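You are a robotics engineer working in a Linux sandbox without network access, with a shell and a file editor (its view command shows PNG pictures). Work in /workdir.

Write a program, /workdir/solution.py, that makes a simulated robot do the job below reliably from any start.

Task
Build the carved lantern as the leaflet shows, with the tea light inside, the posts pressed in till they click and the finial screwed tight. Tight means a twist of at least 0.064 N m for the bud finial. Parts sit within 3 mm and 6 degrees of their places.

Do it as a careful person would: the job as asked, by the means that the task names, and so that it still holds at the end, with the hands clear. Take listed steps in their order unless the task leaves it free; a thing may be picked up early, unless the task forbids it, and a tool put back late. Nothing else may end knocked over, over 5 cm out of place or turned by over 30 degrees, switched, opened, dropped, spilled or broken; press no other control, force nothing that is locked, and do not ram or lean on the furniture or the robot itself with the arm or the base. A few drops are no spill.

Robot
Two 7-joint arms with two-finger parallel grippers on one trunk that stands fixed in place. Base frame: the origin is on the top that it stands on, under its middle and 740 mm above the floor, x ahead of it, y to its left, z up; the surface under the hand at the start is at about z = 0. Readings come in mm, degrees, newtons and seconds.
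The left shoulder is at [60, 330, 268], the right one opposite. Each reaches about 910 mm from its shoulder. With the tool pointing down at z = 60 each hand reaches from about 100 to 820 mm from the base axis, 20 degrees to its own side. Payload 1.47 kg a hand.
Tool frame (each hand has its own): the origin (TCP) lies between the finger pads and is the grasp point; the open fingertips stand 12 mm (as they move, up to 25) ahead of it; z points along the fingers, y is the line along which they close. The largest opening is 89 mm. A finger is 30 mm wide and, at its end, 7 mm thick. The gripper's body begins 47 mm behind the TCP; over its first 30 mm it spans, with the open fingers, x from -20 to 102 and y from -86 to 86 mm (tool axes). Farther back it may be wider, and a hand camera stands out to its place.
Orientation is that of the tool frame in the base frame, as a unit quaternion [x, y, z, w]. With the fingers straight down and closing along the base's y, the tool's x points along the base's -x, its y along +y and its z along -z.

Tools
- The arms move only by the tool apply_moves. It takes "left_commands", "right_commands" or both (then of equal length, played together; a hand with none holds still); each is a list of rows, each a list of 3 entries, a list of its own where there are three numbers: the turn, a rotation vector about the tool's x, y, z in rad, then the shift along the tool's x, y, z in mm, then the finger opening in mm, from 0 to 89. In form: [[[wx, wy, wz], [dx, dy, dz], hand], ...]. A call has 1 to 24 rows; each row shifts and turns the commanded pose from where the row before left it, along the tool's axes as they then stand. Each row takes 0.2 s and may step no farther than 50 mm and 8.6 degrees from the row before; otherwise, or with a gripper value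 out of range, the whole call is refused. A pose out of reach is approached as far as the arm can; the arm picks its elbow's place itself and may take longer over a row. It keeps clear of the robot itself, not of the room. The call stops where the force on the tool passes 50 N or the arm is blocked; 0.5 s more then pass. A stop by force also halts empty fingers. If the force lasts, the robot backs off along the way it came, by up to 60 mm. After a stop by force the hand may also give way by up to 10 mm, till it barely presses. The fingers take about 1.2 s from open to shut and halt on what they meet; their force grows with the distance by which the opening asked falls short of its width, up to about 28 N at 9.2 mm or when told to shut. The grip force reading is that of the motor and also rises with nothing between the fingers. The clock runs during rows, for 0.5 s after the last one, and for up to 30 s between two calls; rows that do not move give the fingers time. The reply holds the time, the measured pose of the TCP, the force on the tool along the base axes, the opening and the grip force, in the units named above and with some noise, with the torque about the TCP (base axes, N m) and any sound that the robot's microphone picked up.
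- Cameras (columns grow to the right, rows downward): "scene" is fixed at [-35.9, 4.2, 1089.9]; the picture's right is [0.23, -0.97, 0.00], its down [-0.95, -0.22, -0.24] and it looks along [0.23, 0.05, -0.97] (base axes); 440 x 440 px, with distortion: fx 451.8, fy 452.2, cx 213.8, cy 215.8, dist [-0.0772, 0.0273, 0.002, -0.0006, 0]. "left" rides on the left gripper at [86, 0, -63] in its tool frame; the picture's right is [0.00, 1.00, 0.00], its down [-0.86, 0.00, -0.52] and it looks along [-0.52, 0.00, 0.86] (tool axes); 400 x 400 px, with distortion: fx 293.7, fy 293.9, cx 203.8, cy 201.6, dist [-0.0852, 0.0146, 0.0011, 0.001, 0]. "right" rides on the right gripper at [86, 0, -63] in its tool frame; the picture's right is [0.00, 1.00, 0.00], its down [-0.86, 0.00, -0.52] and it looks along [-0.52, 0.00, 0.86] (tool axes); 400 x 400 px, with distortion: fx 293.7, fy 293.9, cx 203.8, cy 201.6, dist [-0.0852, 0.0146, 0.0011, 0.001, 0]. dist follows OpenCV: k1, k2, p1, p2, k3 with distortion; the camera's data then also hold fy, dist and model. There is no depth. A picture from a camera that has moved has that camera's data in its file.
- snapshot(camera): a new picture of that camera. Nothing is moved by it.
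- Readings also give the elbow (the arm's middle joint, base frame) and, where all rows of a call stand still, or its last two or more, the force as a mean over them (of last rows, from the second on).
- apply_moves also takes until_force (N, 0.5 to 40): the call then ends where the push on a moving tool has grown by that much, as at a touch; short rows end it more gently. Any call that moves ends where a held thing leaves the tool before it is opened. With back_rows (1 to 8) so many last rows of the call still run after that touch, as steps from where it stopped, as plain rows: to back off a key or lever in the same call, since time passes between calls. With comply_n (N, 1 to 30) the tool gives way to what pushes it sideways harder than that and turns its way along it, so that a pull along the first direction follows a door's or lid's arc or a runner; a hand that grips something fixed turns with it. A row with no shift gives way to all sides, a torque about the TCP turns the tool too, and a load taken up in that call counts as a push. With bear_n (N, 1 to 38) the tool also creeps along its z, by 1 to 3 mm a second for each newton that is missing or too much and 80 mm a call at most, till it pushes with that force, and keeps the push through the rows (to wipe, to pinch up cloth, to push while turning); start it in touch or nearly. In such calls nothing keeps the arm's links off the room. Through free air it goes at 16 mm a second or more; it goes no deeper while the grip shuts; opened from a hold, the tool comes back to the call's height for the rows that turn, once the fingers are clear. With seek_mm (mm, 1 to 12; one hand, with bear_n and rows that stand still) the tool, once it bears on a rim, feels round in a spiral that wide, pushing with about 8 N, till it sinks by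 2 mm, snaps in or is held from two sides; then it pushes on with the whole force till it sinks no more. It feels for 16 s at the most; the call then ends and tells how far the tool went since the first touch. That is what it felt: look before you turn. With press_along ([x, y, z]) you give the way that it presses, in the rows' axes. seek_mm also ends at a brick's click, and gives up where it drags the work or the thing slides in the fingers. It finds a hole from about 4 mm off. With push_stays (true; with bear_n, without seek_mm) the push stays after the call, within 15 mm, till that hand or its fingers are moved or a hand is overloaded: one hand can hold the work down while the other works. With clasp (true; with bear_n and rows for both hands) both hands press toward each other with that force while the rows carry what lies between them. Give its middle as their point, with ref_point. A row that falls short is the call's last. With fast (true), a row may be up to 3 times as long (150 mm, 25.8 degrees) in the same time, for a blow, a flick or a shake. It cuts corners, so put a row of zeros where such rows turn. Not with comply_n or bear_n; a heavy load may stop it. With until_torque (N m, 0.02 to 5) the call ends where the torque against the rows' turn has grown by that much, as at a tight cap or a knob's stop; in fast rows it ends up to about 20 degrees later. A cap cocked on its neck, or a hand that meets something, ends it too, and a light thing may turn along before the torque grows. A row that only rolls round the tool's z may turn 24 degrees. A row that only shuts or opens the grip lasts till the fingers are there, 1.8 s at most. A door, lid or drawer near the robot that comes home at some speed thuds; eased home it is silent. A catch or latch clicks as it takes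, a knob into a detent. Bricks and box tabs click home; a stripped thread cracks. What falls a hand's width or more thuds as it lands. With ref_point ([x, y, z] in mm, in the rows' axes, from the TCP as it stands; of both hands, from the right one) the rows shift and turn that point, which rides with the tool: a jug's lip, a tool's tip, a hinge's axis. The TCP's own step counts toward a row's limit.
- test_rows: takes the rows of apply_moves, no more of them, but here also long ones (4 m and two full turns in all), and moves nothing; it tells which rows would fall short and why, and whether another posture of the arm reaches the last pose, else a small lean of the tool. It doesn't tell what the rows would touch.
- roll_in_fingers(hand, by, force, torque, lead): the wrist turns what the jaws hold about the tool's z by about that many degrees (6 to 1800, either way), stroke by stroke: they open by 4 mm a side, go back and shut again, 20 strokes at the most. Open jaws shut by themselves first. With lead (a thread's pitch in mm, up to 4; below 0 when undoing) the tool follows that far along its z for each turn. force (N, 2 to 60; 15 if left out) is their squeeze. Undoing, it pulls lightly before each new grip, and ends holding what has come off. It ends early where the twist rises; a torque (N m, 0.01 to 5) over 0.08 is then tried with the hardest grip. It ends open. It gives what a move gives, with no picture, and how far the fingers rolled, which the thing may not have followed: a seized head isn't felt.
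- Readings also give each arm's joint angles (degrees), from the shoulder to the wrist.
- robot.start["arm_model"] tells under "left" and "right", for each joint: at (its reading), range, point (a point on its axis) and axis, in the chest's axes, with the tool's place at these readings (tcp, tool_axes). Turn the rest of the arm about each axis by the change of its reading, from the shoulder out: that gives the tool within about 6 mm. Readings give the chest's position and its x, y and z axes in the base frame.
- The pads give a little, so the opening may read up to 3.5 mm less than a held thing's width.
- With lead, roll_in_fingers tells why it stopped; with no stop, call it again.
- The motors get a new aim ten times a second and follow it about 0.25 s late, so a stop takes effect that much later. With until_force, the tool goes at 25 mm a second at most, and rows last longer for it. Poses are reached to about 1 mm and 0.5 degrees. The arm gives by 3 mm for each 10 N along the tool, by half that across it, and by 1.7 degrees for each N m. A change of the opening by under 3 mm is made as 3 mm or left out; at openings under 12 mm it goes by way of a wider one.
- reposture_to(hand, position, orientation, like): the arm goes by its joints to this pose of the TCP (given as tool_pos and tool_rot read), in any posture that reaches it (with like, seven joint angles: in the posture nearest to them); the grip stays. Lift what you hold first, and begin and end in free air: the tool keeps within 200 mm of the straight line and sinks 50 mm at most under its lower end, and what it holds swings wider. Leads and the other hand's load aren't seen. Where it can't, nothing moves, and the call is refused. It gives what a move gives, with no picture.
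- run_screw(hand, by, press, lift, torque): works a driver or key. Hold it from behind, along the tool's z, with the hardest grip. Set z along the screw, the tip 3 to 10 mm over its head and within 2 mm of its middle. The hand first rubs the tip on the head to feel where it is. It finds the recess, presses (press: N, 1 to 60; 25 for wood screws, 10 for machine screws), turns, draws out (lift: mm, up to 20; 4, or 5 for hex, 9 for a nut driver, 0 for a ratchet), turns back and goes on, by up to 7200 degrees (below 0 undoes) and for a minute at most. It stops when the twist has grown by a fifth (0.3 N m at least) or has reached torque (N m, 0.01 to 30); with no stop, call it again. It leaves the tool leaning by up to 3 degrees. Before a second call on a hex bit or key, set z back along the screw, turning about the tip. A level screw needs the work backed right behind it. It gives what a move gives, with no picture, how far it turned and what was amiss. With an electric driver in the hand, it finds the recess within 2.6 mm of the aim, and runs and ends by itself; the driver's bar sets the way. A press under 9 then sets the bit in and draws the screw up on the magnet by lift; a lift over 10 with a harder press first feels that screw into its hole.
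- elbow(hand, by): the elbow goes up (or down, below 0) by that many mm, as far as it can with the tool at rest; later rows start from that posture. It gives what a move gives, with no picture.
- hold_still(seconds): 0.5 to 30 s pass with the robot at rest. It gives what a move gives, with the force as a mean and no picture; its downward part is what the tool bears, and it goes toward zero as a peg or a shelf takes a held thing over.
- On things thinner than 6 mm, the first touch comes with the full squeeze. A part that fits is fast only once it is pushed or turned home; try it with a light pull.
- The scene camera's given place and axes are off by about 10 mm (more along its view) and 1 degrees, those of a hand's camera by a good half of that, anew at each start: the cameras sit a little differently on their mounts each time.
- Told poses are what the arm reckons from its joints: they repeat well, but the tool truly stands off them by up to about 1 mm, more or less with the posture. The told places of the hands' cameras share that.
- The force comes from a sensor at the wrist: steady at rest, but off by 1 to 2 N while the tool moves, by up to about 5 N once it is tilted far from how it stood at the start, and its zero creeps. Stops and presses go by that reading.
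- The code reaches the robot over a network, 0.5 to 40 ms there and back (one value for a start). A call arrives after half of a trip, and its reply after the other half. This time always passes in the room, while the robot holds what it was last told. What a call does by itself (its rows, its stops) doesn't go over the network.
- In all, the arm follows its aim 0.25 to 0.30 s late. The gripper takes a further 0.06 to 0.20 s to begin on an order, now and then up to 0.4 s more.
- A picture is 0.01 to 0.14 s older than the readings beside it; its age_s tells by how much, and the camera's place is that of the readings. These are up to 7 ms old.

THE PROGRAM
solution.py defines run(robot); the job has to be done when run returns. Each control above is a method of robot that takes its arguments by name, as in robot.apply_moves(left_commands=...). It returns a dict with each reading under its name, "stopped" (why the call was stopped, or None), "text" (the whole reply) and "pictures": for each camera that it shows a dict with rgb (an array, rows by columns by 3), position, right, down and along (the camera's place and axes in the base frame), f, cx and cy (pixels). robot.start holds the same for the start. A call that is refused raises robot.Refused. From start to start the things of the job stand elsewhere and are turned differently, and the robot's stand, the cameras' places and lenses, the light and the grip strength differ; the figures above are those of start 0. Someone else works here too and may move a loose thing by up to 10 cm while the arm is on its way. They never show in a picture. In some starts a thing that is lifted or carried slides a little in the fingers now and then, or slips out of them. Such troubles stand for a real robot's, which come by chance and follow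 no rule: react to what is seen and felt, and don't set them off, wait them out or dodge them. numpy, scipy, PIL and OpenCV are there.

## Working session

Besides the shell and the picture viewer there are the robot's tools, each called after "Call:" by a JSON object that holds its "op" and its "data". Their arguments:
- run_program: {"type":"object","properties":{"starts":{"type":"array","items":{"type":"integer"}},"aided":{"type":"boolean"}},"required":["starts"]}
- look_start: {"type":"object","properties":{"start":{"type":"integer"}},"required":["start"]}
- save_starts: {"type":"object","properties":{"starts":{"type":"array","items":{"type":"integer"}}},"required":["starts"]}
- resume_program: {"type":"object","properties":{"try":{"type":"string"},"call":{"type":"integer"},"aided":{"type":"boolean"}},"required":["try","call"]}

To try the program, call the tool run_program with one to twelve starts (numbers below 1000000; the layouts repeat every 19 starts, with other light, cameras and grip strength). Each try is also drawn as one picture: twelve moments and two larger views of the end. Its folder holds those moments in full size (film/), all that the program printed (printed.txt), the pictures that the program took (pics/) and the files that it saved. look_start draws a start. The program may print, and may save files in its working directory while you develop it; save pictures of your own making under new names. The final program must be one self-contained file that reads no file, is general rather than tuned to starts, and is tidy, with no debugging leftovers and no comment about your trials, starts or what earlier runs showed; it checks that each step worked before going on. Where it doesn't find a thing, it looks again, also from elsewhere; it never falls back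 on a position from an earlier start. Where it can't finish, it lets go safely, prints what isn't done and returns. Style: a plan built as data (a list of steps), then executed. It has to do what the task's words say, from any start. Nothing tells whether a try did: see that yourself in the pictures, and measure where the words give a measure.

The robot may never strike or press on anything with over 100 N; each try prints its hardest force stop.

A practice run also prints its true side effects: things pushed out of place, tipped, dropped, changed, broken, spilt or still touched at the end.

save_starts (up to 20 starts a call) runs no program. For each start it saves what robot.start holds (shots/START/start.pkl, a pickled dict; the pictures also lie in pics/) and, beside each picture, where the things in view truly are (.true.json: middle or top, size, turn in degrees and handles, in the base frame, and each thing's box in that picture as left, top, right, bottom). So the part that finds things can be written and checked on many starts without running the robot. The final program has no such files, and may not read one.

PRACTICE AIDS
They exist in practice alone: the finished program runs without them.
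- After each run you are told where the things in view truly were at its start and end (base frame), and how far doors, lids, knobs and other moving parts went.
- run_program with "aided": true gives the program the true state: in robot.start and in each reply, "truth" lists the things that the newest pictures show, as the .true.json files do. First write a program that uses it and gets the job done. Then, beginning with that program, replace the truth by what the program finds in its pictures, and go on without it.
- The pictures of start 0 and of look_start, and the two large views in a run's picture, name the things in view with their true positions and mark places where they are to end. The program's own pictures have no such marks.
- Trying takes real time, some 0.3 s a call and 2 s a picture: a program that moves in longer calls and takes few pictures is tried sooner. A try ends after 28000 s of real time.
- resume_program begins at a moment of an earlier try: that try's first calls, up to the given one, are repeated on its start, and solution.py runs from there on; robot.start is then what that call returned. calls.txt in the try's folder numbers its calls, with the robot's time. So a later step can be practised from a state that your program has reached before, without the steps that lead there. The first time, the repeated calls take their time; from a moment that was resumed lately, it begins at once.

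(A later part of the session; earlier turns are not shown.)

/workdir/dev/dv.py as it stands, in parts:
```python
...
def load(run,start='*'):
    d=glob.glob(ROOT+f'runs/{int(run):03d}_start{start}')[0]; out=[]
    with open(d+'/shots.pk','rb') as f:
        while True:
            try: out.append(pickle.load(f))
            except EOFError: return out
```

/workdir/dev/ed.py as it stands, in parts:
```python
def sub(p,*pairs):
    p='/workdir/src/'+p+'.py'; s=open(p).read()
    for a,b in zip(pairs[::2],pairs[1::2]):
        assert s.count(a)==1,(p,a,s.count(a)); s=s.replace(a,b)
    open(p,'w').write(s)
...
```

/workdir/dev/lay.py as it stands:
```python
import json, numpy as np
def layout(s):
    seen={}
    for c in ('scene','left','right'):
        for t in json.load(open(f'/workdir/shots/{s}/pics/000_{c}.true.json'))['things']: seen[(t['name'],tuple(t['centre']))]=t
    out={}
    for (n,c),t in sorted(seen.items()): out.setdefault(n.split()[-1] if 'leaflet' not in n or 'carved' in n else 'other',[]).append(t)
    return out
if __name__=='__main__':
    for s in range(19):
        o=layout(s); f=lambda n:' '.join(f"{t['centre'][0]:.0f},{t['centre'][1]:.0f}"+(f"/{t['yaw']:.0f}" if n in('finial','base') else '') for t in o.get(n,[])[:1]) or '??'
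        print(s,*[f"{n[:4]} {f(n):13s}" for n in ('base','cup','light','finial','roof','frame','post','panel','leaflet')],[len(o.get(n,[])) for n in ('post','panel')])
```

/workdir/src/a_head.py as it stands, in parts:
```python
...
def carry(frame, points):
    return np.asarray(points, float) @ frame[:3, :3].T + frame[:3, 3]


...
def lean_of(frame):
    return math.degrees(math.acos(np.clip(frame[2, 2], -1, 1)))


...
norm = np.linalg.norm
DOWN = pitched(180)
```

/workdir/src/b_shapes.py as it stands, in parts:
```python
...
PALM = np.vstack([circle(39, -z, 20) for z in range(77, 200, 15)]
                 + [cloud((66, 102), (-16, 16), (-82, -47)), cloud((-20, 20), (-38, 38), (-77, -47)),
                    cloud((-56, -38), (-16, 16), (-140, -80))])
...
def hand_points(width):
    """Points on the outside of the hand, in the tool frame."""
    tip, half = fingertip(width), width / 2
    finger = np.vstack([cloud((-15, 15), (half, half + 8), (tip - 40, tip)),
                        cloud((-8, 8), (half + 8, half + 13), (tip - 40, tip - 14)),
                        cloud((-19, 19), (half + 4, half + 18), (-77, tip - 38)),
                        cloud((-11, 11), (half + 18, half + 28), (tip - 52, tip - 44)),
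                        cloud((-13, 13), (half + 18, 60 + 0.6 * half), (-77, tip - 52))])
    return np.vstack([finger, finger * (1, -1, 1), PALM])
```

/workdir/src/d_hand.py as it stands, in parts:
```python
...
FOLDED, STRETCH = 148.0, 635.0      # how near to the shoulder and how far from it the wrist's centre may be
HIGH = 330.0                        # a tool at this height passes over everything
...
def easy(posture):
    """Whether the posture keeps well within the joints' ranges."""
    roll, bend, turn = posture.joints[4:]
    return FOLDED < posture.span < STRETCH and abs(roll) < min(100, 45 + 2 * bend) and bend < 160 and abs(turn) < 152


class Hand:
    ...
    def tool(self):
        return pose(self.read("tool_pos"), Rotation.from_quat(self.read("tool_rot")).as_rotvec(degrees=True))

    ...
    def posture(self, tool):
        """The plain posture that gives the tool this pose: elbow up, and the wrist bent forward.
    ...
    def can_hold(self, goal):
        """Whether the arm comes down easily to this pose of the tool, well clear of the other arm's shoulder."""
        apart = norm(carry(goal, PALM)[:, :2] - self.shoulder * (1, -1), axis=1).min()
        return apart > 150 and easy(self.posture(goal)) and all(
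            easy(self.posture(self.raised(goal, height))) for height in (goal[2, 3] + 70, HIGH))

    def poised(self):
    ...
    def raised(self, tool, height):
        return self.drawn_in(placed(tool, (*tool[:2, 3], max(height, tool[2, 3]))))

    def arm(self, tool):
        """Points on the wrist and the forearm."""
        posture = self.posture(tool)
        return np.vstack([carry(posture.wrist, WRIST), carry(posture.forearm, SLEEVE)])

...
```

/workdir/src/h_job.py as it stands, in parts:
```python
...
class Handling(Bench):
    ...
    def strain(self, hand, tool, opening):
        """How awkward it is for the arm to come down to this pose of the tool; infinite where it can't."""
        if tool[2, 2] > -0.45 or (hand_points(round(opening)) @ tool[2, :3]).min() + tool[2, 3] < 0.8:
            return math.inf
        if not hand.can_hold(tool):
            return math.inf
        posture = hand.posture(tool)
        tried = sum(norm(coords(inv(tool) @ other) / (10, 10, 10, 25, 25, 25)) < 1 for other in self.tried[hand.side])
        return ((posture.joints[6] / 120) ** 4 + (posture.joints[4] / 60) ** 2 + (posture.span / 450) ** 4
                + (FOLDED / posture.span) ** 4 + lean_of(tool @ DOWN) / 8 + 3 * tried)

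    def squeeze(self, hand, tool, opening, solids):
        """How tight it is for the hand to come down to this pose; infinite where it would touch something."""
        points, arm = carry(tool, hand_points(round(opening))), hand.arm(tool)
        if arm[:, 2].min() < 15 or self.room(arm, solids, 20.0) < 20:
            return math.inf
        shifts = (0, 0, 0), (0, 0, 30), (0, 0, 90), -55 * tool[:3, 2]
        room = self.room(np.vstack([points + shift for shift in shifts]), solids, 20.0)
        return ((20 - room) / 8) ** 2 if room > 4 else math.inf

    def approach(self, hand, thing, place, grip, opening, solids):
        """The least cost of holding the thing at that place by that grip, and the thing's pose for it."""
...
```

```bash
cd /workdir; cat src/i_job.py; cat dev/sim.py dev/k9.py dev/full.py dev/rec.py; python3 dev/lay.py
```

```text
# ---------------------------------------------------------------- the job

def from_above(point, yaws, opening, width, back, pitches=(0, -15, 15)):
    """Grips of a standing part, with the lowest corner of the fingertips at about the point."""
    return [Grip(pose(point) @ tool_at((0, 0, abs(pitch) / 5), yaw, pitch) @ at(z=-fingertip(width)), opening, width, back)
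            for yaw in yaws for pitch in pitches]


def from_side(z, radius, opening, width, pitches):
    """Grips of a part that lies with its axis at the height radius, as deep as the table allows."""
    grips = []
    for pitch in (*pitches, *(-pitch for pitch in pitches)):
        slant = math.radians(90 - abs(pitch))
        depth = min(11.0, (radius - 1.5 - 15 * abs(math.sin(slant))) / math.cos(slant))
        grips.append(Grip(tool_at((0, 0, z), 0, pitch) @ at(z=depth - fingertip(width)), opening, width, 55))
    return grips


def all_round(seat):
    return [at(yaw=yaw) @ seat for yaw in (0, 90, 180, 270)]


CUP_FITTING = Fitting(from_above((0, 0, 8), [0], 65, 47, 55), [], [at(z=20)], Entry(6, 2.5, (4, 8), 0))
LIGHT_FITTING = Fitting(from_above((0, 0, 11.6), [0], 55, 38, 60), [], [at(z=30)], Entry(8, 2.5, (4, 8), 0))
POST_FITTING = Fitting(from_above((0, 0, 81), [0], 42, 22, 65) + from_side(98, 11, 42, 22, (45, 60)),
                       from_side(70, 11, 42, 22, (90,)),
                       all_round(at(PITCH, PITCH, BASE_TOP - TENON)), Entry(16, 10, (6,), 0))
PANEL_FITTING = Fitting(from_above((0, 0, 67), [90], 26, 6, 58), [],
                        all_round(at(PITCH, 0, BASE_TOP)), Entry(109, 103, (5, 12), 0))
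FRAME_FITTING = Fitting(from_above((0, 46.25, 2.5), [0, 180], 58, 29.5, 60), [], [at(z=134)], Entry(11, 4.5, (8, 15), 60))
ROOF_FITTING = Fitting(from_above((0, 0, 46.7), [45], 55, 23.5, 60), [], [at(z=140.5)], Entry(7.5, 2.5, (8, 15), 70))
FINIAL_FITTING = Fitting(from_above((0, 0, 9), [0], 55, 29, 60, [0]), from_side(22, 14.5, 42, 29, (60, 75, 90, 105, 120)) + from_side(22, 7, 42, 29, (90,)),
                         [at(z=NECK_TOP)], Entry(12, 8.3, (3,), 0))
THREAD_PITCH = 1.0
TWIST = 0.1             # N m; a margin over the 0.064 N m that count as tight


class Job(Handling):
    """The steps of building the lantern."""

    def bring(self, parts, fitting, support):
        """Take one of the parts and lower it into a free seat. Returns the hand, the seat and the height left."""
        before = support[0].pose
        move = self.fetch([part for part in parts if part.seat is None], fitting,
                          self.vacant([before @ seat for seat in fitting.seats]))
        seat = inv(before) @ move.goal
        return move.hand, seat, self.offer(move.hand, support, seat, fitting.entry)

    def join(self, part, seat):
        part.seat, part.pose = seat, self.base.pose @ seat
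        self.lantern.append(part)

    def fit(self, parts, fitting, allowance=SEATED):
        """Put one of the parts in its place on the lantern, and see that it stands no higher than allowed."""
        hand, seat, _ = self.bring(parts, fitting, self.lantern)
        part = hand.load
        self.let_go(hand, hand.hold.width + 16)
        part.pose = self.base.pose @ seat
        hand.line(hand.aim @ at(z=-hand.hold.back), 15)
        left = self.rise(hand, part)
        print("RISE", part.name, left)  # dev
        if left == math.inf:
            raise Moved(part)
        if left > allowance:
            part.pose = at(z=left) @ part.pose
            raise Failed(f"the {part.name} is not seated")
        self.join(part, seat)

    def push(self, thing, top, force):
        """Press down on a fitted part with the shut fingertips. Returns how far it then stands above its seat."""
        hand, tip = self.busy, fingertip(0)
        hand.grip(0)
        hand.line(tool_at(carry(thing.pose, (0, 0, top + tip + 16)), twist_and_swing(hand.aim)[0]))
        hand.lower(22, 3)
        print("touch", hand.tool[2, 3] - tip - top - thing.pose[2, 3])  # dev
        hand.lower(16, force, 1.0)
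        left = hand.tool[2, 3] - tip - top - thing.pose[2, 3]
        print("pressed", left, hand.read("ft_force"), hand.heard)  # dev
        hand.line(hand.lifted(25), 8)
        return left

    def click(self):
        """Press the newest post home."""
        for force in (26, 32, 38):
            self.push(self.lantern[-1], POST_LENGTH, force)
            if "snap" in self.busy.heard or "click" in self.busy.heard:
                return
        raise Failed("the post did not click")

    def ready_finial(self):
        """Stand the finial up before the growing lantern hems it in, if there is room for that by now."""
        if self.finial.pose is None or lean_of(self.finial.pose) > 45:
            seat = self.base.pose @ ROOF_FITTING.seats[0] @ FINIAL_FITTING.seats[0]
            with contextlib.suppress(NoWay):
                self.fetch([self.finial], FINIAL_FITTING, [seat], ready_only=True)
        if self.busy.load:
            raise Failed("there is no place to set the finial down")

    def screw_on(self):
        """Put the finial on the roof's stud and turn it down until the twist rises."""
        finial = self.finial
        if finial.seat is None:
            hand, seat, left = self.bring([finial], FINIAL_FITTING, [self.roof])
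            if left > FINIAL_FITTING.entry.inside:
                raise Failed("the finial is not on the stud")
            self.join(finial, inv(self.base.pose) @ self.roof.pose @ seat)
            hand.load = None
        hand = self.busy
        for _ in range(6):
            stopped = hand.call("roll_in_fingers", hand=hand.side, by=1080, lead=THREAD_PITCH, torque=TWIST)["stopped"]
            hand.aim, hand.opening = hand.tool, 44
            left = self.rise(hand, finial)
            print("rolled", stopped, left)  # dev
            if left == math.inf:
                raise Failed("the finial has come off the stud")
            hand.line(tool_at(carry(finial.pose, (0, 0, 34 + left)), twist_and_swing(hand.aim)[0]))
            if stopped and left < 2.2:
                return
        raise Failed("the finial does not screw down")

    def tighten(self):
        """Twist the finial a degree at a time until the wrist shows that it is tight."""
        hand = self.busy
        for _ in range(8):
            hand.line(tool_at(hand.aim[:3, 3], hand.outward(hand.aim[:3, 3])), 20)
            zero = hand.twist()
            hand.grip(0)
            twist = 0.0
            for _ in range(30):
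                hand.play([hand.aim @ at(yaw=1.0)])
                twist = hand.twist() - zero
                if twist >= TWIST:
                    break
            print("twist", twist)  # dev
            hand.grip(44)
            if twist >= TWIST:
                hand.line(hand.lifted(45), 15)
                return
        raise Failed("the finial does not get tight")

    # ------------------------------------------------------------ setbacks

    def recover(self, trouble):
        """Find out how things stand after a step has failed."""
        hand, thing = self.busy, self.busy.load
        if isinstance(trouble, Slipped):
            hand.load = None
            hand.look()  # dev
            self.locate(thing, hand.tool[:2, 3])
        if isinstance(trouble, Moved):
            if trouble.thing.seat is not None:
                self.locate_lantern()
            elif not trouble.thing.racked and trouble.thing not in self.racks:
                self.locate(trouble.thing, trouble.thing.pose[:2, 3])

    def withdraw(self):
        """Put down what a hand still holds, and take both hands out of the way."""
        hand, thing = self.busy, self.busy.load
        with contextlib.suppress(Failed, hand.robot.Refused):
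            if thing and not hand.empty:
                places = self.stops(thing, thing.rests)
                self.set_down(hand, self.plan([thing], Fitting([hand.hold], [], [], None), places).goal)
        with contextlib.suppress(Failed, hand.robot.Refused):
            if hand.load and not hand.empty:
                hand.lower(HIGH, 3, 15)
                self.let_go(hand, hand.hold.opening)
        hand.load = None
        for hand in sorted(self.hands, key=lambda h: h is not self.busy):
            with contextlib.suppress(Failed, hand.robot.Refused):
                self.park(hand)


# ---------------------------------------------------------------- the plan

Step = namedtuple("Step", "text action arguments")
ATTEMPTS = 4


def make_plan(job):
    ordinals = "first", "second", "third", "fourth"
    plan = [Step("look over the table", job.survey, ()),
            Step("put the cup in the base", job.fit, ([job.cup], CUP_FITTING)),
            Step("put the tea light in the cup", job.fit, ([job.light], LIGHT_FITTING))]
    for nth in ordinals:
        plan += [Step("get the finial ready", job.ready_finial, ()),
                 Step(f"put the {nth} post in the base", job.fit, (job.posts, POST_FITTING, POST_FITTING.entry.inside)),
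                 Step(f"press the {nth} post till it clicks", job.click, ())]
    plan += [Step(f"slide the {nth} panel into its grooves", job.fit, (job.panels, PANEL_FITTING)) for nth in ordinals]
    return plan + [Step("put the top frame on the posts", job.fit, ([job.frame], FRAME_FITTING)),
                   Step("put the roof on the frame", job.fit, ([job.roof], ROOF_FITTING)),
                   Step("screw the finial on", job.screw_on, ()),
                   Step("twist the finial tight", job.tighten, ())]


def carry_out(job, step):
    job.tried.clear()
    for attempt in range(1, ATTEMPTS + 1):
        try:
            return step.action(*step.arguments)
        except Failed as trouble:
            if attempt == ATTEMPTS:
                raise
            print(f"Trying again to {step.text}: {trouble}.")
            job.recover(trouble)


def run(robot):
    job = Job(robot)
    plan = make_plan(job)
    for number, step in enumerate(plan):
        try:
            carry_out(job, step)
        except (Failed, robot.Refused) as trouble:
            print(f"Stopped: {trouble}. Not done: {'; '.join(left.text for left in plan[number:])}.")
            break
    else:
        print("The lantern is built.")
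    job.withdraw()
import os; os.environ['OPENBLAS_NUM_THREADS']='1'
from dv import *
from lay import layout
import pickle
class Fake:
    Refused=Exception
    def __init__(s,st): s.start=pickle.load(open(f'/workdir/shots/{st}/start.pkl','rb'))
    def test_rows(s,**k): return {'text':''}
class Sim(Job):
    def park(s,h): h.aim=h.home
    def note(s,h,T,op,what,but):
        so=s.solids(but); s.log.append(f"{what}{h.side[0].upper()}{s.room(carry(T,hand_points(round(op))),so,99):.0f}"+(f'({h.posture(T).span:.0f})' if not 170<h.posture(T).span<560 else '')+('*' if lean_of(T@DOWN)>5 else ''))
    def take(s,h,t,g):
        h.aim=t.pose@g.pose; s.note(h,h.aim,g.opening,t.name.split()[-1][:3],t)
        if not t.racked: s.spots.append(t.pose[:2,3])
        h.load,h.hold,h.held=t,g,inv(g.pose); t.pose=None; t.racked=False
    def set_down(s,h,goal): h.aim=goal@h.hold.pose; s.note(h,h.aim,h.hold.opening,'>',h.load); h.load.pose=goal; h.load.racked=bool(h.load.rack) and lean_of(goal)<45; h.load=None
    def offer(s,h,sup,seat,f): h.aim=sup[0].pose@seat@h.hold.pose; s.note(h,h.aim,h.hold.width+16,'>',h.load); return 0
    def fit(s,t,f,a=0):
        h,seat,_=s.bring(t,f,s.lantern); s.join(h.load,seat); h.load=None
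    def click(s): pass
    def tighten(s): pass
    def screw_on(s): s.bring([s.finial],FINIAL_FITTING,[s.roof])
    def survey(s): pass
def make(st):
    j=Sim(Fake(st)); j.log=[]; o=layout(st); P=lambda t,z=0,d=0: at(*t['centre'][:2],z,t['yaw']+d)
    j.base.pose=P(o['base'][0]); j.cup.pose=P(o['cup'][0]); j.light.pose=P(o['light'][0]) if 'light' in o else at(88,31)
    j.frame.pose=P(o['frame'][0]); j.roof.pose=P(o['roof'][0]); j.finial.pose=P(o['finial'][0])@j.finial.rests[0]
    for r,sh,ps,z,n in ((j.post_rack,POST_RACK,j.posts,6,'post'),(j.panel_rack,PANEL_RACK,j.panels,4,'panel')):
        r.pose=at(*np.mean([t['centre'][:2] for t in o[n]],0)); r.shape=sh
        for p,sl in zip(ps,RACK_SLOTS): p.pose,p.racked=r.pose@at(sl,0,z),True
        j.slots[r]=[at(sl,0,z) for sl in RACK_SLOTS]
    c=o['leaflet'][0]['centre'] if 'leaflet' in o else (633,-230)
    j.scenery=solid([(c[0]-98+x,c[1]+y,z) for x,z in LEAFLET_SECTION for y in (-212,212)]).solids+block((170,450),(j.post_rack.pose[1,3]+310,900),(0,28)).solids
    ymat=j.post_rack.pose[1,3]+270
    for q in CELLS[::10,::10].reshape(-1,2):
        if abs(q[0]-340)<190 and abs(q[1])<560 and q[1]<ymat-50 and j.room(np.array([[*q,3.]]),j.solids(),99)>55: j.spots.append(q)
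    return j
if __name__=='__main__':
    import io,contextlib
    for st in map(int,sys.argv[1:]) if sys.argv[1:] else range(19):
        j=make(st); t0=time.time(); bad=[]
        with contextlib.redirect_stdout(io.StringIO()):
            for step in make_plan(j):
                if os.environ.get('LATE') and 'ready' in step.text: continue
                try: step.action(*step.arguments)
                except Failed as e: j.log.append('FAIL:'+str(e)[-8:])
        print(st,f'{time.time()-t0:.0f}s',' '.join(j.log).replace(' >','>'),flush=True)
from sim import *
import io,contextlib
st=int(sys.argv[1]); j=make(st); name=sys.argv[2]
for step in make_plan(j):
    try:
        with contextlib.redirect_stdout(io.StringIO()): step.action(*step.arguments)
    except Failed as e:
        print(step.text,e); break
t=getattr(j,name); F=globals()[name.upper().rstrip('S')+'_FITTING']
ts=[q for q in t if q.seat is None] if isinstance(t,list) else [t]
for t in ts:
  print(coords(t.pose).round())
  for h in j.hands:
   for g in F.grips+F.spare:
    for f in t.alike(t.pose):
        T=f@g.pose
        if T[2,2]<-0.45 and (abs(T[2,1])<0.01):
            p=h.posture(T); so=j.solids(t); pts=carry(T,hand_points(round(g.opening)))
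            if pts[:,2].min()<0.8 or p.span>680: continue
            print(h.side[0],np.round(twist_and_swing(T)[0]),twist_and_swing(T)[1][:2].round(),p.joints[4:].round(),round(p.span),'up',[(round(q.span),*q.joints[4:].round()) for q in (h.posture(h.raised(T,z)) for z in (T[2,3]+70,HIGH))][1],round(j.strain(h,T,g.opening),1),'hand',round(j.room(pts,so)),'arm',round(j.room(h.arm(T),so)),'sq',round(j.squeeze(h,T,g.opening,so),1))
import sys as _sys, time as _time, traceback as _tb
RESUME=None
#RESUME
def run(robot):
    robot=Recorder(robot); job=Job(robot); L,R=job.hands; robot.hands={'left':L,'right':R}
    plan=make_plan(job); first=0; out=_sys.stdout; _sys.stdout=robot._log; t0=_time.time()
    def say(*a): print(*a,file=out); print(*a)
    if RESUME: load_state(robot,job,*RESUME[:2]); first=RESUME[2]
    rec=job.recover
    def recover(trouble):
        say(f'! c{robot._n} {robot.tag}: {trouble}'); rec(trouble)
    job.recover=recover
    try:
        for n,step in list(enumerate(plan))[first:]:
            robot.tag=f's{n} '+step.text[:22]; print('=====',n,step.text)
            carry_out(job,step)
            job.busy.play([job.busy.aim]); save_state(robot,job,f'next {n+1}')
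        say('BUILT',robot._n,'calls',round(_time.time()-t0),'s')
    except (Failed,robot.Refused) as e: say(f'STOPPED c{robot._n} {robot.tag}: {e}')
    except Exception: say(_tb.format_exc()[-900:])
    try: job.withdraw()
    finally: _sys.stdout=out; robot._log.flush()

# ---- development recorder
import pickle as _pickle
np.set_printoptions(precision=2, suppress=True, linewidth=220)
class Recorder:
    def __init__(s, robot):
        s._r=robot; s.start=robot.start; s.Refused=robot.Refused; s._last=dict(robot.start); s._n=0; s._k=0; s._f=open('shots.pk','wb'); s._log=open('log.txt','w'); s.tag=''; s.hands={}
    def __getattr__(s, name):
        fn=getattr(s._r,name)
        def call(**kw):
            s._n+=1
            r=fn(**kw)
            if name=='snapshot':
                c=kw['camera']; p=dict(r['pictures'][c]); p['cam']=c; p['name']=f"c{s._n} {s.tag}"; p['truth']=r.get('truth'); p['call']=s._n
                for h in ('left','right'):
                    for k in ('tool_pos','tool_rot','gripper_width'): p[h+'_'+k]=s._last[h+'_'+k]
                if c in s.hands: p['mount']=s.hands[c].mount
                _pickle.dump(p,s._f); s._f.flush(); print(s._n,'snap',c,'#',s._k,file=s._log); s._k+=1
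            elif name=='test_rows': print(s._n,'test',r['text'][:200],file=s._log)
            else:
                s._last.update(r); h=kw.get('hand') or ('left' if 'left_commands' in kw else 'right' if 'right_commands' in kw else getattr(s,'_h','left')); s._h=h
                T=pose(r[h+'_tool_pos'],Rotation.from_quat(r[h+'_tool_rot']).as_rotvec(degrees=True)); y,sw=twist_and_swing(T)
                ex=[l[:160] if not l.startswith('stopped in row') or 'as much as was asked' not in l else 'TOUCH' for l in r['text'].split('\n') if not l.startswith(('left_','right_','chest','time','truth','left joints','right joints'))]
                o={k:v for k,v in kw.items() if 'commands' not in k and k!='hand'}
                s.line=f"{s._n} t{r['time']} {name[:5]} {h[0]} {T[:3,3]} y{y:.1f} {sw[:2]} F{r[h+'_ft_force']} T{r[h+'_ft_torque']} w{r[h+'_gripper_width']} g{r[h+'_grasp_force']} J{np.round(r[h+'_joint angles']).astype(int)} el{r[h+'_elbow'][2]:.0f} {o or ''} {ex or ''}"
                print(s.line,file=s._log); s._log.flush()
            return r
        return call

def _grips():
    return [g for k,v in sorted(globals().items()) if k.endswith('_FITTING') for g in v.grips+v.spare]
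def _state(b):
    return dict(busy=b.hands.index(b.busy),things={k:(t.pose,t.seat,t.shape if 'rack' in t.name else None) for k,t in enumerate(b.things)},lantern=[b.things.index(t) for t in b.lantern],racked=[t.racked for t in b.things],scenery=b.scenery,spots=b.spots,readings={k:v for k,v in b.hands[0].readings.items() if k not in ('pictures','truth')},
        hands=[dict(mount=h.mount,aim=h.aim,opening=h.opening,held=h.held,heard=h.heard,hold=h.hold and tuple(h.hold),load=h.load and b.things.index(h.load)) for h in b.hands])
def save_state(robot,b,tag):
    st=_state(b); st['things']={k:(p,s,None if sh is None else tuple(sh)) for k,(p,s,sh) in st['things'].items()}
    _pickle.dump(st,open(f'state_{robot._n}.pk','wb')); print(f'== state {robot._n} {tag}',file=robot._log)
def load_state(robot,b,run,call):
    import glob
    st=_pickle.load(open(glob.glob(f'/workdir/runs/{run}/state_{call}.pk')[0],'rb')); robot._n=call
    b.lantern[:]=[b.things[k] for k in st['lantern']]
    for k,t in enumerate(b.things):
        t.pose,t.seat,sh=st['things'][k]; t.racked=bool(st['racked'][k])
        if sh is not None: t.shape=Shape(*sh)
    for r,z in ((b.post_rack,POST_FOOT),(b.panel_rack,PANEL_FOOT)): b.slots[r]=[at(slot,0,z) for slot in RACK_SLOTS]
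    b.scenery=st['scenery']; b.spots=st.get('spots',[]); b.hands[0].readings.update(st['readings']); robot._last.update(st['readings'])
    b.busy=b.hands[st.get('busy',0)]
    for h,d in zip(b.hands,st['hands']):
        h.__dict__.update(d); h.load=d['load'] and b.things[d['load']]
        h.hold=min(_grips(),key=lambda g:np.abs(g.pose-d['hold'][0]).sum()+abs(g.width-d['hold'][2])) if d.get('hold') else None
0 base 181,128/-74   cup 329,161       ligh 365,75        fini 364,318/167   roof 222,464       fram 302,-229      post 181,260       pane 181,-40       leaf 531,106       [4, 4]
1 base 247,23/31     cup 388,67        ligh 119,-81       fini 528,303/155   roof 302,308       fram 217,-318      post 231,160       pane 231,-140      leaf 551,33        [4, 4]
2 base 272,55/-81    cup 423,84        ligh ??            fini 409,375/-63   roof 225,281       fram 269,-311      post 231,160       pane 231,-140      leaf 583,20        [4, 4]
3 base 277,125/-109  cup 422,120       ligh 494,148       fini 442,479/-77   roof 296,413       fram 429,-179      post 281,260       pane 281,-40       leaf 633,120       [4, 4]
4 base 309,-1/-74    cup 357,315       ligh 438,-24       fini 437,109/61    roof 217,291       fram 362,-316      post 231,160       pane 231,-140      leaf 585,-62       [4, 4]
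5 base 228,-28/10    cup 453,-9        ligh 180,-179      fini 361,-66/-17   roof 362,250       fram 221,-362      post 281,110       pane 281,-190      leaf 614,-19       [4, 4]
6 base 272,19/-125   cup 416,43        ligh 451,-68       fini 119,94/137    roof 254,347       fram 432,-294      post 231,160       pane 231,-140      leaf 583,20        [4, 4]
7 base 244,18/-91    cup 411,61        ligh 433,-9        fini 434,254/-38   roof 278,316       fram 272,-317      post 231,160       pane 231,-140      leaf 583,20        [4, 4]
8 base 239,-116/148  cup 426,95        ligh 340,-456      fini 431,217/12    roof 249,174       fram 198,-440      post 281,10        pane 281,-290      leaf 633,-130      [4, 4]
9 base 294,63/-89    cup 130,-80       ligh 406,49        fini 166,2/95      roof 345,331       fram 372,-333      post 231,160       pane 231,-140      leaf 573,-37       [4, 4]
10 base 228,-11/65    cup 548,266       ligh 386,-358      fini 448,-83/-20   roof 229,303       fram 196,-359      post 281,110       pane 281,-190      leaf 630,5         [4, 4]
11 base 232,-10/-178  cup 420,-11       ligh 493,92        fini 470,189/28    roof 274,297       fram 383,-449      post 281,110       pane 281,-190      leaf 633,-30       [4, 4]
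12 base 248,25/-157   cup 374,225       ligh 165,-151      fini 447,333/59    roof 228,353       fram 429,-302      post 231,160       pane 231,-140      leaf 575,47        [4, 4]
13 base 293,79/92     cup 477,37        ligh 137,84        fini 406,71/-73    roof 254,380       fram 392,-266      post 281,210       pane 281,-90       leaf 632,58        [4, 4]
14 base 290,-15/-118  cup 432,55        ligh 456,-40       fini 444,200/133   roof 248,263       fram 455,-450      post 281,110       pane 281,-190      leaf 633,-30       [4, 4]
15 base 358,86/-97    cup 134,67        ligh 453,-217      fini 201,158/58    roof 245,408       fram 322,-298      post 281,210       pane 281,-90       leaf 626,73        [4, 4]
16 base 265,-226/-107 cup 435,-220      ligh 170,-60       fini 487,99/-167   roof 346,72        fram 138,-488      post 281,-90       pane 281,-390      leaf ??            [4, 4]
17 base 206,16/46     cup 410,-234      ligh 299,218       fini 534,276/-104  roof 234,344       fram 315,-362      post 231,160       pane 231,-140      leaf 580,-40       [4, 4]
18 base 199,-89/-23   cup 345,-54       ligh 470,-341      fini 140,167/162   roof 357,190       fram 265,-406      post 281,60        pane 281,-240      leaf 621,-117      [4, 4]
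```

```bash
cd /workdir/dev; cat ed.py build.py; python3 - <<'E'
from ed import *
sub('d_hand','''        apart = norm(carry(goal, PALM)[:, :2] - self.shoulder * (1, -1), axis=1).min()
        return apart > 150 and easy(self.posture(goal)) and all(
            easy(self.posture(self.raised(goal, height))) for height in (goal[2, 3] + 70, HIGH))
''','''        return self.elbow_room(goal) > -10 and easy(self.posture(goal)) and all(
            easy(self.posture(self.raised(goal, height))) for height in (goal[2, 3] + 70, HIGH))

    def elbow_room(self, tool):
        """How far the hand is from the space that the other arm claims while it is parked."""
        return norm(carry(tool, PALM)[:, :2] - (52, -278 * self.sign), axis=1).min() - 98
''')
sub('d_hand','''Whether the arm comes down easily to this pose of the tool, well clear of the other arm's shoulder.''','''Whether the arm comes down easily to this pose of the tool.''')
sub('h_job','''+ (FOLDED / posture.span) ** 4 + lean_of(tool @ DOWN) / 8 + 3 * tried)''','''+ (FOLDED / posture.span) ** 4 + (max(30 - hand.elbow_room(tool), 0) / 8) ** 2
                + lean_of(tool @ DOWN) / 8 + 5 * tried)''')
sub('h_job','''        points, arm = carry(tool, hand_points(round(opening))), hand.arm(tool)
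        if arm[:, 2].min() < 15 or self.room(arm, solids, 20.0) < 20:
            return math.inf
        shifts = (0, 0, 0), (0, 0, 30), (0, 0, 90), -55 * tool[:3, 2]
        room = self.room(np.vstack([points + shift for shift in shifts]), solids, 20.0)
        return ((20 - room) / 8) ** 2 if room > 4 else math.inf
''','''        points, arm = carry(tool, hand_points(round(opening))), hand.arm(tool)
        arm_room = min(self.room(arm, solids, 40.0), arm[:, 2].min())
        if arm_room < 8:
            return math.inf
        shifts = (0, 0, 0), (0, 0, 30), (0, 0, 90), -55 * tool[:3, 2]
        room = self.room(np.vstack([points + shift for shift in shifts]), solids, 20.0)
        return ((20 - room) / 8) ** 2 + ((40 - arm_room) / 12) ** 2 if room > 3 else math.inf
''')
sub('b_shapes','60 + 0.6 * half','58.5 + 0.6 * half')
E
python3 build.py full.py; (python3 sim.py 0 1 2 3 4 5 6 7 8 9 > ../out/s1.txt &  python3 sim.py 10 11 12 13 14 15 16 17 18 > ../out/s2.txt; wait); cat ../out/s1.txt ../out/s2.txt
```

```text
def sub(p,*pairs):
    p='/workdir/src/'+p+'.py'; s=open(p).read()
    for a,b in zip(pairs[::2],pairs[1::2]):
        assert s.count(a)==1,(p,a,s.count(a)); s=s.replace(a,b)
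    open(p,'w').write(s)
def between(p,a,b,new):
    p='/workdir/src/'+p+'.py'; s=open(p).read(); i=s.index(a); j=s.index(b,i) if b else len(s); open(p,'w').write(s[:i]+new+s[j:])
import sys, glob, re
src=''.join(open(f).read() for f in sorted(glob.glob('/workdir/src/*.py')))
if sys.argv[1]=='final':
    src=''.join(l for l in src.splitlines(True) if not l.rstrip().endswith('# dev')).rstrip()+'\n'
    src=re.sub(r'\n{4,}','\n\n\n',src)
else:
    src+=open('/workdir/dev/rec.py').read()+open(sys.argv[1]).read()
open('/workdir/solution.py','w').write(src); compile(src,'s','exec'); print(len(src.splitlines()),'lines')
1731 lines
0 16s cupR22>R5 ligR22>R6 posL22>L40 finL5>L45 finL64*>L37(633)* posL22>L18 posL27*>L11* posL23(150)*>L11(160)* panL8>L16 panL8>L16 panL8>L16 panR49>R16 fraR84>R20 rooL57*>L39* finR67>R11
1 7s cupL22>L5 ligR27>R6 posL18>L40 posL39>L40 posL22>L11 posL17>L11 panR8>R16 panR35>R16 panR8>R16 panL39>L16 fraL69(591)>L20 rooL80>L40 FAIL:e finial
2 18s cupL15>L5 ligL19*>L7* finL26>L41 finL57*>L35* posL18>L31 posL59>L41 posL22>L41 posL14>L11 panL8>L16 panR8>R16 panR34>R16 panR49>R16 fraR52>R20 rooR50>R40 finL22>L11
3 16s cupL21>L5 ligL16>L6 finL15>L29 finR26*>R60* posL18>L25 posL59>L40 posL17>L11 posL40>L11 panL8>L16 panL8>L16 panL8>L16 panL49>L16 fraR60>R20 rooL79>L40 finR94>R11
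4 18s cupL25>L5 ligL16>L6 finL4*>L26* finL29*>L37* posL18>L41 posL59>L27 posL22>L22 posL25>L11 panR8>R16 panR35>R16 panR8>R16 panL33>L16 fraR36>R20 rooR36(567)>R40 finL50>L11
5 19s cupL19>L5 ligL26>L6 finR16>R43 finR45*>R95* posL18>L41 posL18>L40 posL18>L41 posL51>L11 panR8>R16 panR35>R16 panR8>R16 panR49>R16 fraL28(598)>L20 rooL72>L40 finR49>R11
6 15s cupR25>R5 ligR15>R6 finL12(167)>L41 finL54*>L35* posL18>L40 posL59>L40 posL22>L11 posL15>L11 panL8>L16 panR8>R16 panR35>R16 panL39>L16 fraR71>R20 rooR61(630)>R40 finL22>L11
7 14s cupL23>L5 ligL19>L6 finL28*>L21 finL39*>L37* posL18>L40 posL59>L40 posL22>L37 posL18>L11 panR8>R16 panR35>R16 panR8>R16 panL44>L16 fraR82>R20 rooR83(608)>R40 finL19>L11
8 7s cupL18>L5 ligR45>R6 finR7*>R35* posR18>R33 posR18>R39 posR18>R18 posR66>R11 panR8>R16 panR35>R16 panR8>R16 panL42(587)>L16 fraR77*>R18* rooR91>R40 finL26>L11
9 48s cupR20>R5 ligL13>L6 posL18>L21 posL59>L26 posL6>L41 posL15>L11 panL8>L16 panR8>R16 panR35>R16 panR45>R16 fraR37>R20 rooL74>L40 finL15*>L39 finL39*>L44(621)* finR65>R11
10 7s cupL17>L5 ligR46>R6 finR11*>R99* posL18>L40 posL18>L40 posL18>L40 posL65>L11 panR8>R16 panR35>R16 panR8>R16 panR49>R16 fraL52(585)*>L18* rooR42(581)>R40 finR49>R11
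11 17s cupL41>L5 ligL3>L6 finL21>L42 finL44*>L27* posL18>L40 posL18>L40 posL18>L40 posL66>L11 panR8>R16 panR22>R16 panR8>R16 panR49>R16 fraR93>R20 rooR84(589)>R40 finL43>L11
12 7s cupL6>L5 ligL6>L6 finL10*>L9(616)* posL18>L40 posL59>L40 posL22>L40 posL25>L11 panR8>R16 panR35>R16 panR8>R16 panL42>L16 fraR33>R20 rooR63(595)*>R39* finR99>R11
13 16s cupL15>L5 ligL30>L6 finL13>L27 finR26*>R13* posL18>L26 posL18>L41 posL58>L11 posL21>L11 panL8>L16 panL8>L16 panR8>R16 panR49>R16 fraR44>R20 rooL65*>L39* finR98>R11
14 16s cupL16*>L4* ligL27>L6 finL21>L65 finL44*>L27* posL18>L38 posL18>L40 posL18>L37 posL54>L11 panR8>R16 panR35>R16 panR8>R16 panR49>R16 fraR99>R20 rooR67>R40 finL43>L11
15 7s cupL20>L5 ligR20>R6 finL31*>L9(621)* posL18>L19 posL18>L40 posL58>L40 posL22>L11 panL8>L16 panL8>L16 panL8>L16 panL49>L16 fraR51>R20 rooL59*>L39* finR89>R11
16 37s cupR33>R5(157) ligL24>L6 posR18>R24 posR18>R18 posR18>R18 posL66>L11 panR8>R16 panR35>R16 panR8>R16(158) panR42>R16(157) fraR40*>R18* rooR80>R40 finR49>R35 finR32*>R42* finR53>R11
17 7s cupR14>R5 ligL18*>L7* finL81*>L9* posL18>L40 posL59>L40 posL22>L11 posR32>R11 panR8>R16 panR35>R16 panR8>R16 panL39>L16 fraR99>R20 rooR53(622)>R40 finL47>L11
18 6s cupR24>R5 ligR19>R6 finL25*>L19* posL18>L41 posL18>L41 posL18>L30 posR66>R11 panR8>R16 panR35>R16 panR8>R16 panR23>R16 fraR77>R20 rooL66>L40 finR29>R11
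```

```bash
cd /workdir/dev; python3 k9.py 1 finial | head -70
```

```text
screw the finial on there is no way to carry the finial
[508. 313.  14. 113. -25. 113.]
l 155.0 [  0. -30.] [ -9.  75. -12.] 528 up (612, np.float64(-9.0), np.float64(119.0), np.float64(-18.0)) 5.7 hand -31 arm -33 sq inf
l 155.0 [ -0. -15.] [ -6.  54. -15.] 459 up (559, np.float64(-5.0), np.float64(98.0), np.float64(-18.0)) 3.0 hand -22 arm -18 sq inf
l 155.0 [-0. -0.] [ -1.  32. -21.] 392 up (499, np.float64(-0.0), np.float64(80.0), np.float64(-21.0)) 0.6 hand -12 arm 12 sq inf
l 155.0 [-0. 15.] [ 25.  11. -45.] 337 up (436, np.float64(7.0), np.float64(61.0), np.float64(-27.0)) 2.4 hand -7 arm 25 sq inf
l 155.0 [-0. 30.] [-68. -21.  30.] 329 up (372, np.float64(18.0), np.float64(44.0), np.float64(-36.0)) inf hand -1 arm 25 sq inf
l -25.0 [-0. 30.] [ -9.  75. 168.] 528 up (612, np.float64(-9.0), np.float64(119.0), np.float64(162.0)) inf hand -31 arm -33 sq inf
l -25.0 [-0. 15.] [ -6.  54. 165.] 459 up (559, np.float64(-5.0), np.float64(98.0), np.float64(162.0)) inf hand -22 arm -18 sq inf
l -25.0 [-0. -0.] [ -1.  32. 159.] 392 up (499, np.float64(-0.0), np.float64(80.0), np.float64(159.0)) inf hand -12 arm 12 sq inf
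l -25.0 [ -0. -15.] [ 25.  11. 135.] 337 up (436, np.float64(7.0), np.float64(61.0), np.float64(153.0)) inf hand -7 arm 25 sq inf
l -25.0 [ -0. -30.] [ -68.  -21. -150.] 329 up (372, np.float64(18.0), np.float64(44.0), np.float64(144.0)) inf hand -1 arm 25 sq inf
l 155.0 [-0. -0.] [ -1.  32. -21.] 393 up (499, np.float64(-0.0), np.float64(80.0), np.float64(-21.0)) 0.6 hand -12 arm 12 sq inf
l -25.0 [-0. -0.] [ -1.  32. 159.] 393 up (499, np.float64(-0.0), np.float64(80.0), np.float64(159.0)) inf hand -12 arm 12 sq inf
```

```bash
cd /workdir; ls shots/1/pics; grep -n "plan finial\|find finial" runs/020_start1/log.txt | head; cat runs/020_start1/printed.txt | tail -5 | cut -c1-300; python3 - <<'E'
import json,glob
for f in glob.glob('/workdir/shots/1/pics/*scene*.true.json'):
    d=json.load(open(f))
    for t in (d if isinstance(d,list) else d.get('things',d)):
        s=json.dumps(t)
        if 'leaf' in s or 'finial' in s: print(s[:400])
E
```

```text
000_left.json
000_left.png
000_left.true.json
000_right.json
000_right.png
000_right.true.json
000_scene.json
000_scene.png
000_scene.true.json
105:find finial [508.52 312.08  14.5  113.21 -25.5  113.21] 0.95 2.02 0.27
! c359 s19 put the top frame on t: there is no way to carry the top frame
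! c365 s19 put the top frame on t: there is no way to carry the top frame
! c371 s19 put the top frame on t: there is no way to carry the top frame
STOPPED c377 s19 put the top frame on t: there is no way to carry the top frame
{"name": "bud finial", "centre": [528.0, 303.0, 15.0], "size": [29.0, 29.0, 45.0], "yaw": 155.0, "tilt": 90, "foot_top_z": [0.0, 29.0], "box": [110, 109, 126, 124]}
{"name": "carved lantern leaflet", "centre": [551.0, 33.0, 133.0], "size": [420.0, 193.0, 265.0], "yaw": -93.0, "tilt": 0, "foot_top_z": [0.0, 265.0], "box": [133, 24, 304, 180]}
```

Call:
{"op": "look_start", "data": {"start": 1}}

```text
time: 0.0
left_tool_pos: [426.9, 180.2, 293.4]
left_tool_rot: [0.0, 1.0, 0.0, 0.001]
left_ft_force: [0.0, 0.0, 0.0]
left_ft_torque: [0.0, 0.0, 0.0]
left_gripper_width: 88.7
left_grasp_force: 0.1
left_joint angles: [66.6, -21.0, -38.0, 122.3, -13.2, 74.8, -146.0]
left_elbow: [62.9, 404.1, 555.9]
right_tool_pos: [371.3, -124.7, 326.2]
right_tool_rot: [-0.001, 1.0, 0.002, 0.001]
right_ft_force: [0.0, 0.0, 0.0]
right_ft_torque: [0.0, 0.0, 0.0]
right_gripper_width: 88.7
right_grasp_force: 0.0
right_joint angles: [62.3, -23.0, -23.5, 121.3, -9.0, 79.9, -138.0]
right_elbow: [46.0, -402.0, 557.1]
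chest position: [0.1, 0.1, 268.1]
chest axes: [[1.0, 0.0004, 0.0], [-0.0004, 1.0, 0.0], [0.0, 0.0, 1.0]]
pictures: runs/025_start1/pics/000_scene.png, runs/025_start1/pics/000_right.png, runs/025_start1/pics/000_left.png
```

View /workdir/runs/025_start1/pics/000_scene.png

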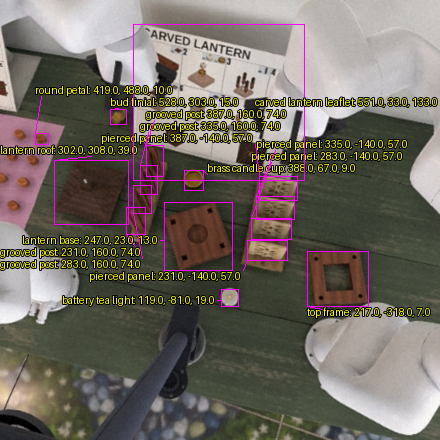

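```bash
cd /workdir; sed -n 100,135p runs/020_start1/log.txt | cut -c1-200; grep -n "^plan" runs/020_start1/log.txt | head -20
```

```text
find roof [303.69 308.89   0.     0.     0.    -2.25] 0.88 1.66 0.0
find post rack [309.78 160.79   0.     0.     0.    -0.27] 0.69 1.07 0.0
find panel rack [ 308.89 -140.72    0.      0.      0.     -0.15] 0.77 1.32 0.4
find cup [388.72  67.27   0.     0.     0.     0.  ] 0.98 3.88 0.0
find tea light [118.74 -81.07   0.     0.     0.     0.  ] 0.94 2.6 0.0
find finial [508.52 312.08  14.5  113.21 -25.5  113.21] 0.95 2.02 0.27
79 t105.8 apply r [336.9  74.8 184. ] y-7.5 [ 0.07 30.92] F[0.5, 0.0, 0.0] T[0.0, 0.09, 0.03] w88.7 g0.1 J7 -141.6 el521  
== state 79 next 1
===== 1 put the cup in the base
80 t111.8 apply r [ 390.8 -452.   331.5] y-167.2 [-0.06  8.78] F[0.2, 0.0, 0.3] T[0.0, 0.06, -0.01] w88.7 g0.1 J7 -21.2 el534  
81 t113.9 apply r [ 249.1 -559.   332.2] y129.4 [0.1  0.05] F[0.4, 0.1, 0.5] T[0.01, 0.07, 0.0] w88.7 g0.0 J7 18.6 el521  
82 test every row is in reach
choose cup left 6.96 [421. -39. -96.] [359. -59.  14.]
83 t119.3 apply l [388.2  66.5 152.3] y44.8 [ 0.17 -0.19] F[0.1, -0.1, 0.3] T[0.0, 0.03, 0.0] w64.7 g0.2 J7 -96.1 el564  
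84 t120.3 apply l [389.   67.5  85.5] y44.9 [ 0.17 -0.19] F[0.3, -0.1, 0.3] T[0.0, 0.04, 0.0] w64.7 g0.0 J7 -96.2 el556  
85 snap left # 24
sight cup   follow [-0.43 -0.07  0.02  0.    0.    0.  ] 0.78 112 | [-0.53 -0.16  0.06  0.    0.    0.  ] 0.74 107 
86 t121.1 apply l [387.8  67.2  77.4] y44.9 [ 0.17 -0.19] F[0.2, 0.1, -0.3] T[-0.03, 0.04, 0.0] w64.7 g0.0 J7 -96.1 el555  
87 t123.7 apply l [387.5  67.4  30.4] y44.9 [-0.21  0.09] F[-0.1, 0.0, -0.2] T[-0.02, 0.0, 0.01] w64.7 g0.1 J7 -96.7 el543 {'until_force': 5} 
88 snap left # 25
sight cup   follow [-0.05 -0.1   0.11  0.    0.    0.  ] 0.65 94 | [-0.13 -0.24  0.13  0.    0.    0.  ] 0.67 97 
89 t125.5 apply l [387.8  66.9  30.9] y44.9 [-0.32  0.13] F[-0.1, 0.2, 0.2] T[-0.03, -0.01, 0.0] w47.6 g23.9 J7 -96.7 el543  
90 t126.8 apply l [387.8  67.2  56.7] y44.9 [-0.32  0.13] F[0.3, 0.2, -1.1] T[-0.04, 0.04, -0.01] w47.6 g23.9 J7 -96.6 el551  
91 t131.0 apply l [246.7  23.3  81.5] y135.8 [-0.3   0.13] F[0.2, -0.2, -0.7] T[0.0, 0.03, 0.0] w47.6 g23.5 J7 12.4 el565  
92 snap left # 26
load   follow [ 0.13 -0.07  0.03 -0.    0.    0.  ] 0.7 95 | [ 0.25 -0.08 -0.04 -0.    0.    0.  ] 0.7 95 
sight base   follow [-0.1  -0.83 -0.02  0.    0.   -0.21] 0.89 144 | [-0.1  -0.86 -0.    0.    0.   -0.22] 0.9 145 
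93 t132.1 apply l [246.7  22.4  62.9] y135.7 [-0.3   0.13] F[0.2, -0.1, -0.6] T[0.0, 0.03, -0.01] w47.6 g23.6 J7 13.9 el563  
94 t132.8 apply l [246.6  22.4  63.1] y135.7 [-0.3   0.13] F[0.1, 0.2, -1.1] T[-0.03, 0.02, 0.0] w47.6 g23.4 J7 13.9 el563  
95 snap left # 27
load   follow [ 0.08  0.01 -0.04  0.   -0.   -0.  ] 0.71 97 | [ 0.2  -0.01 -0.17  0.   -0.   -0.  ] 0.68 93 
sight base   follow [ 0.08  0.14  0.08  0.    0.   -0.01] 0.93 161 | [ 0.09  0.15  0.07  0.    0.   -0.01] 0.93 161 
96 t133.6 apply l [247.7  22.5  60.5] y135.2 [-0.34  0.23] F[-0.1, 0.1, -0.6] T[-0.02, -0.02, 0.0] w47.6 g23.6 J7 13.5 el563  
offer (0, 0)
97 t136.4 apply l [247.4  22.9  51. ] y135.2 [-0.34  0.23] F[0.0, 0.1, -0.5] T[-0.02, 0.01, -0.01] w47.6 g23.2 J7 14.4 el561 {'until_force': 3} 
  at [ 0.22 -0.45  0.19 -0.09  0.05 -0.28]
```

```bash
cd /workdir/dev; sed -e 's/ and (abs(T\[2,1\])<0.01)/ and abs(T[2,1])>0.01/' k9.py > k10.py; python3 k10.py 1 finial | sed 's/np.float64//g' | head -40
```

```text
screw the finial on there is no way to carry the finial
[508. 313.  14. 113. -25. 113.]
l 155.0 [-15.  -0.] [-31.  29.   9.] 378 up (476, (-16.0), (74.0), (-9.0)) 2.7 hand -23 arm 14 sq inf
l 155.0 [15. -0.] [ 17.  44. -39.] 424 up (524, (13.0), (88.0), (-30.0)) 2.8 hand 2 arm 25 sq inf
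l -25.0 [-15.  -0.] [ 17.  44. 141.] 424 up (524, (13.0), (88.0), (150.0)) 4.7 hand 2 arm 25 sq inf
l -25.0 [15. -0.] [ -31.   29. -171.] 378 up (476, (-16.0), (74.0), (171.0)) inf hand -23 arm 14 sq inf
r 155.0 [-15.  -0.] [ 4. 57. 75.] 646 up (635, (4.0), (78.0), (75.0)) inf hand -23 arm 9 sq inf
r -25.0 [15. -0.] [   4.   57. -105.] 646 up (635, (4.0), (78.0), (-105.0)) inf hand -23 arm 9 sq inf
```

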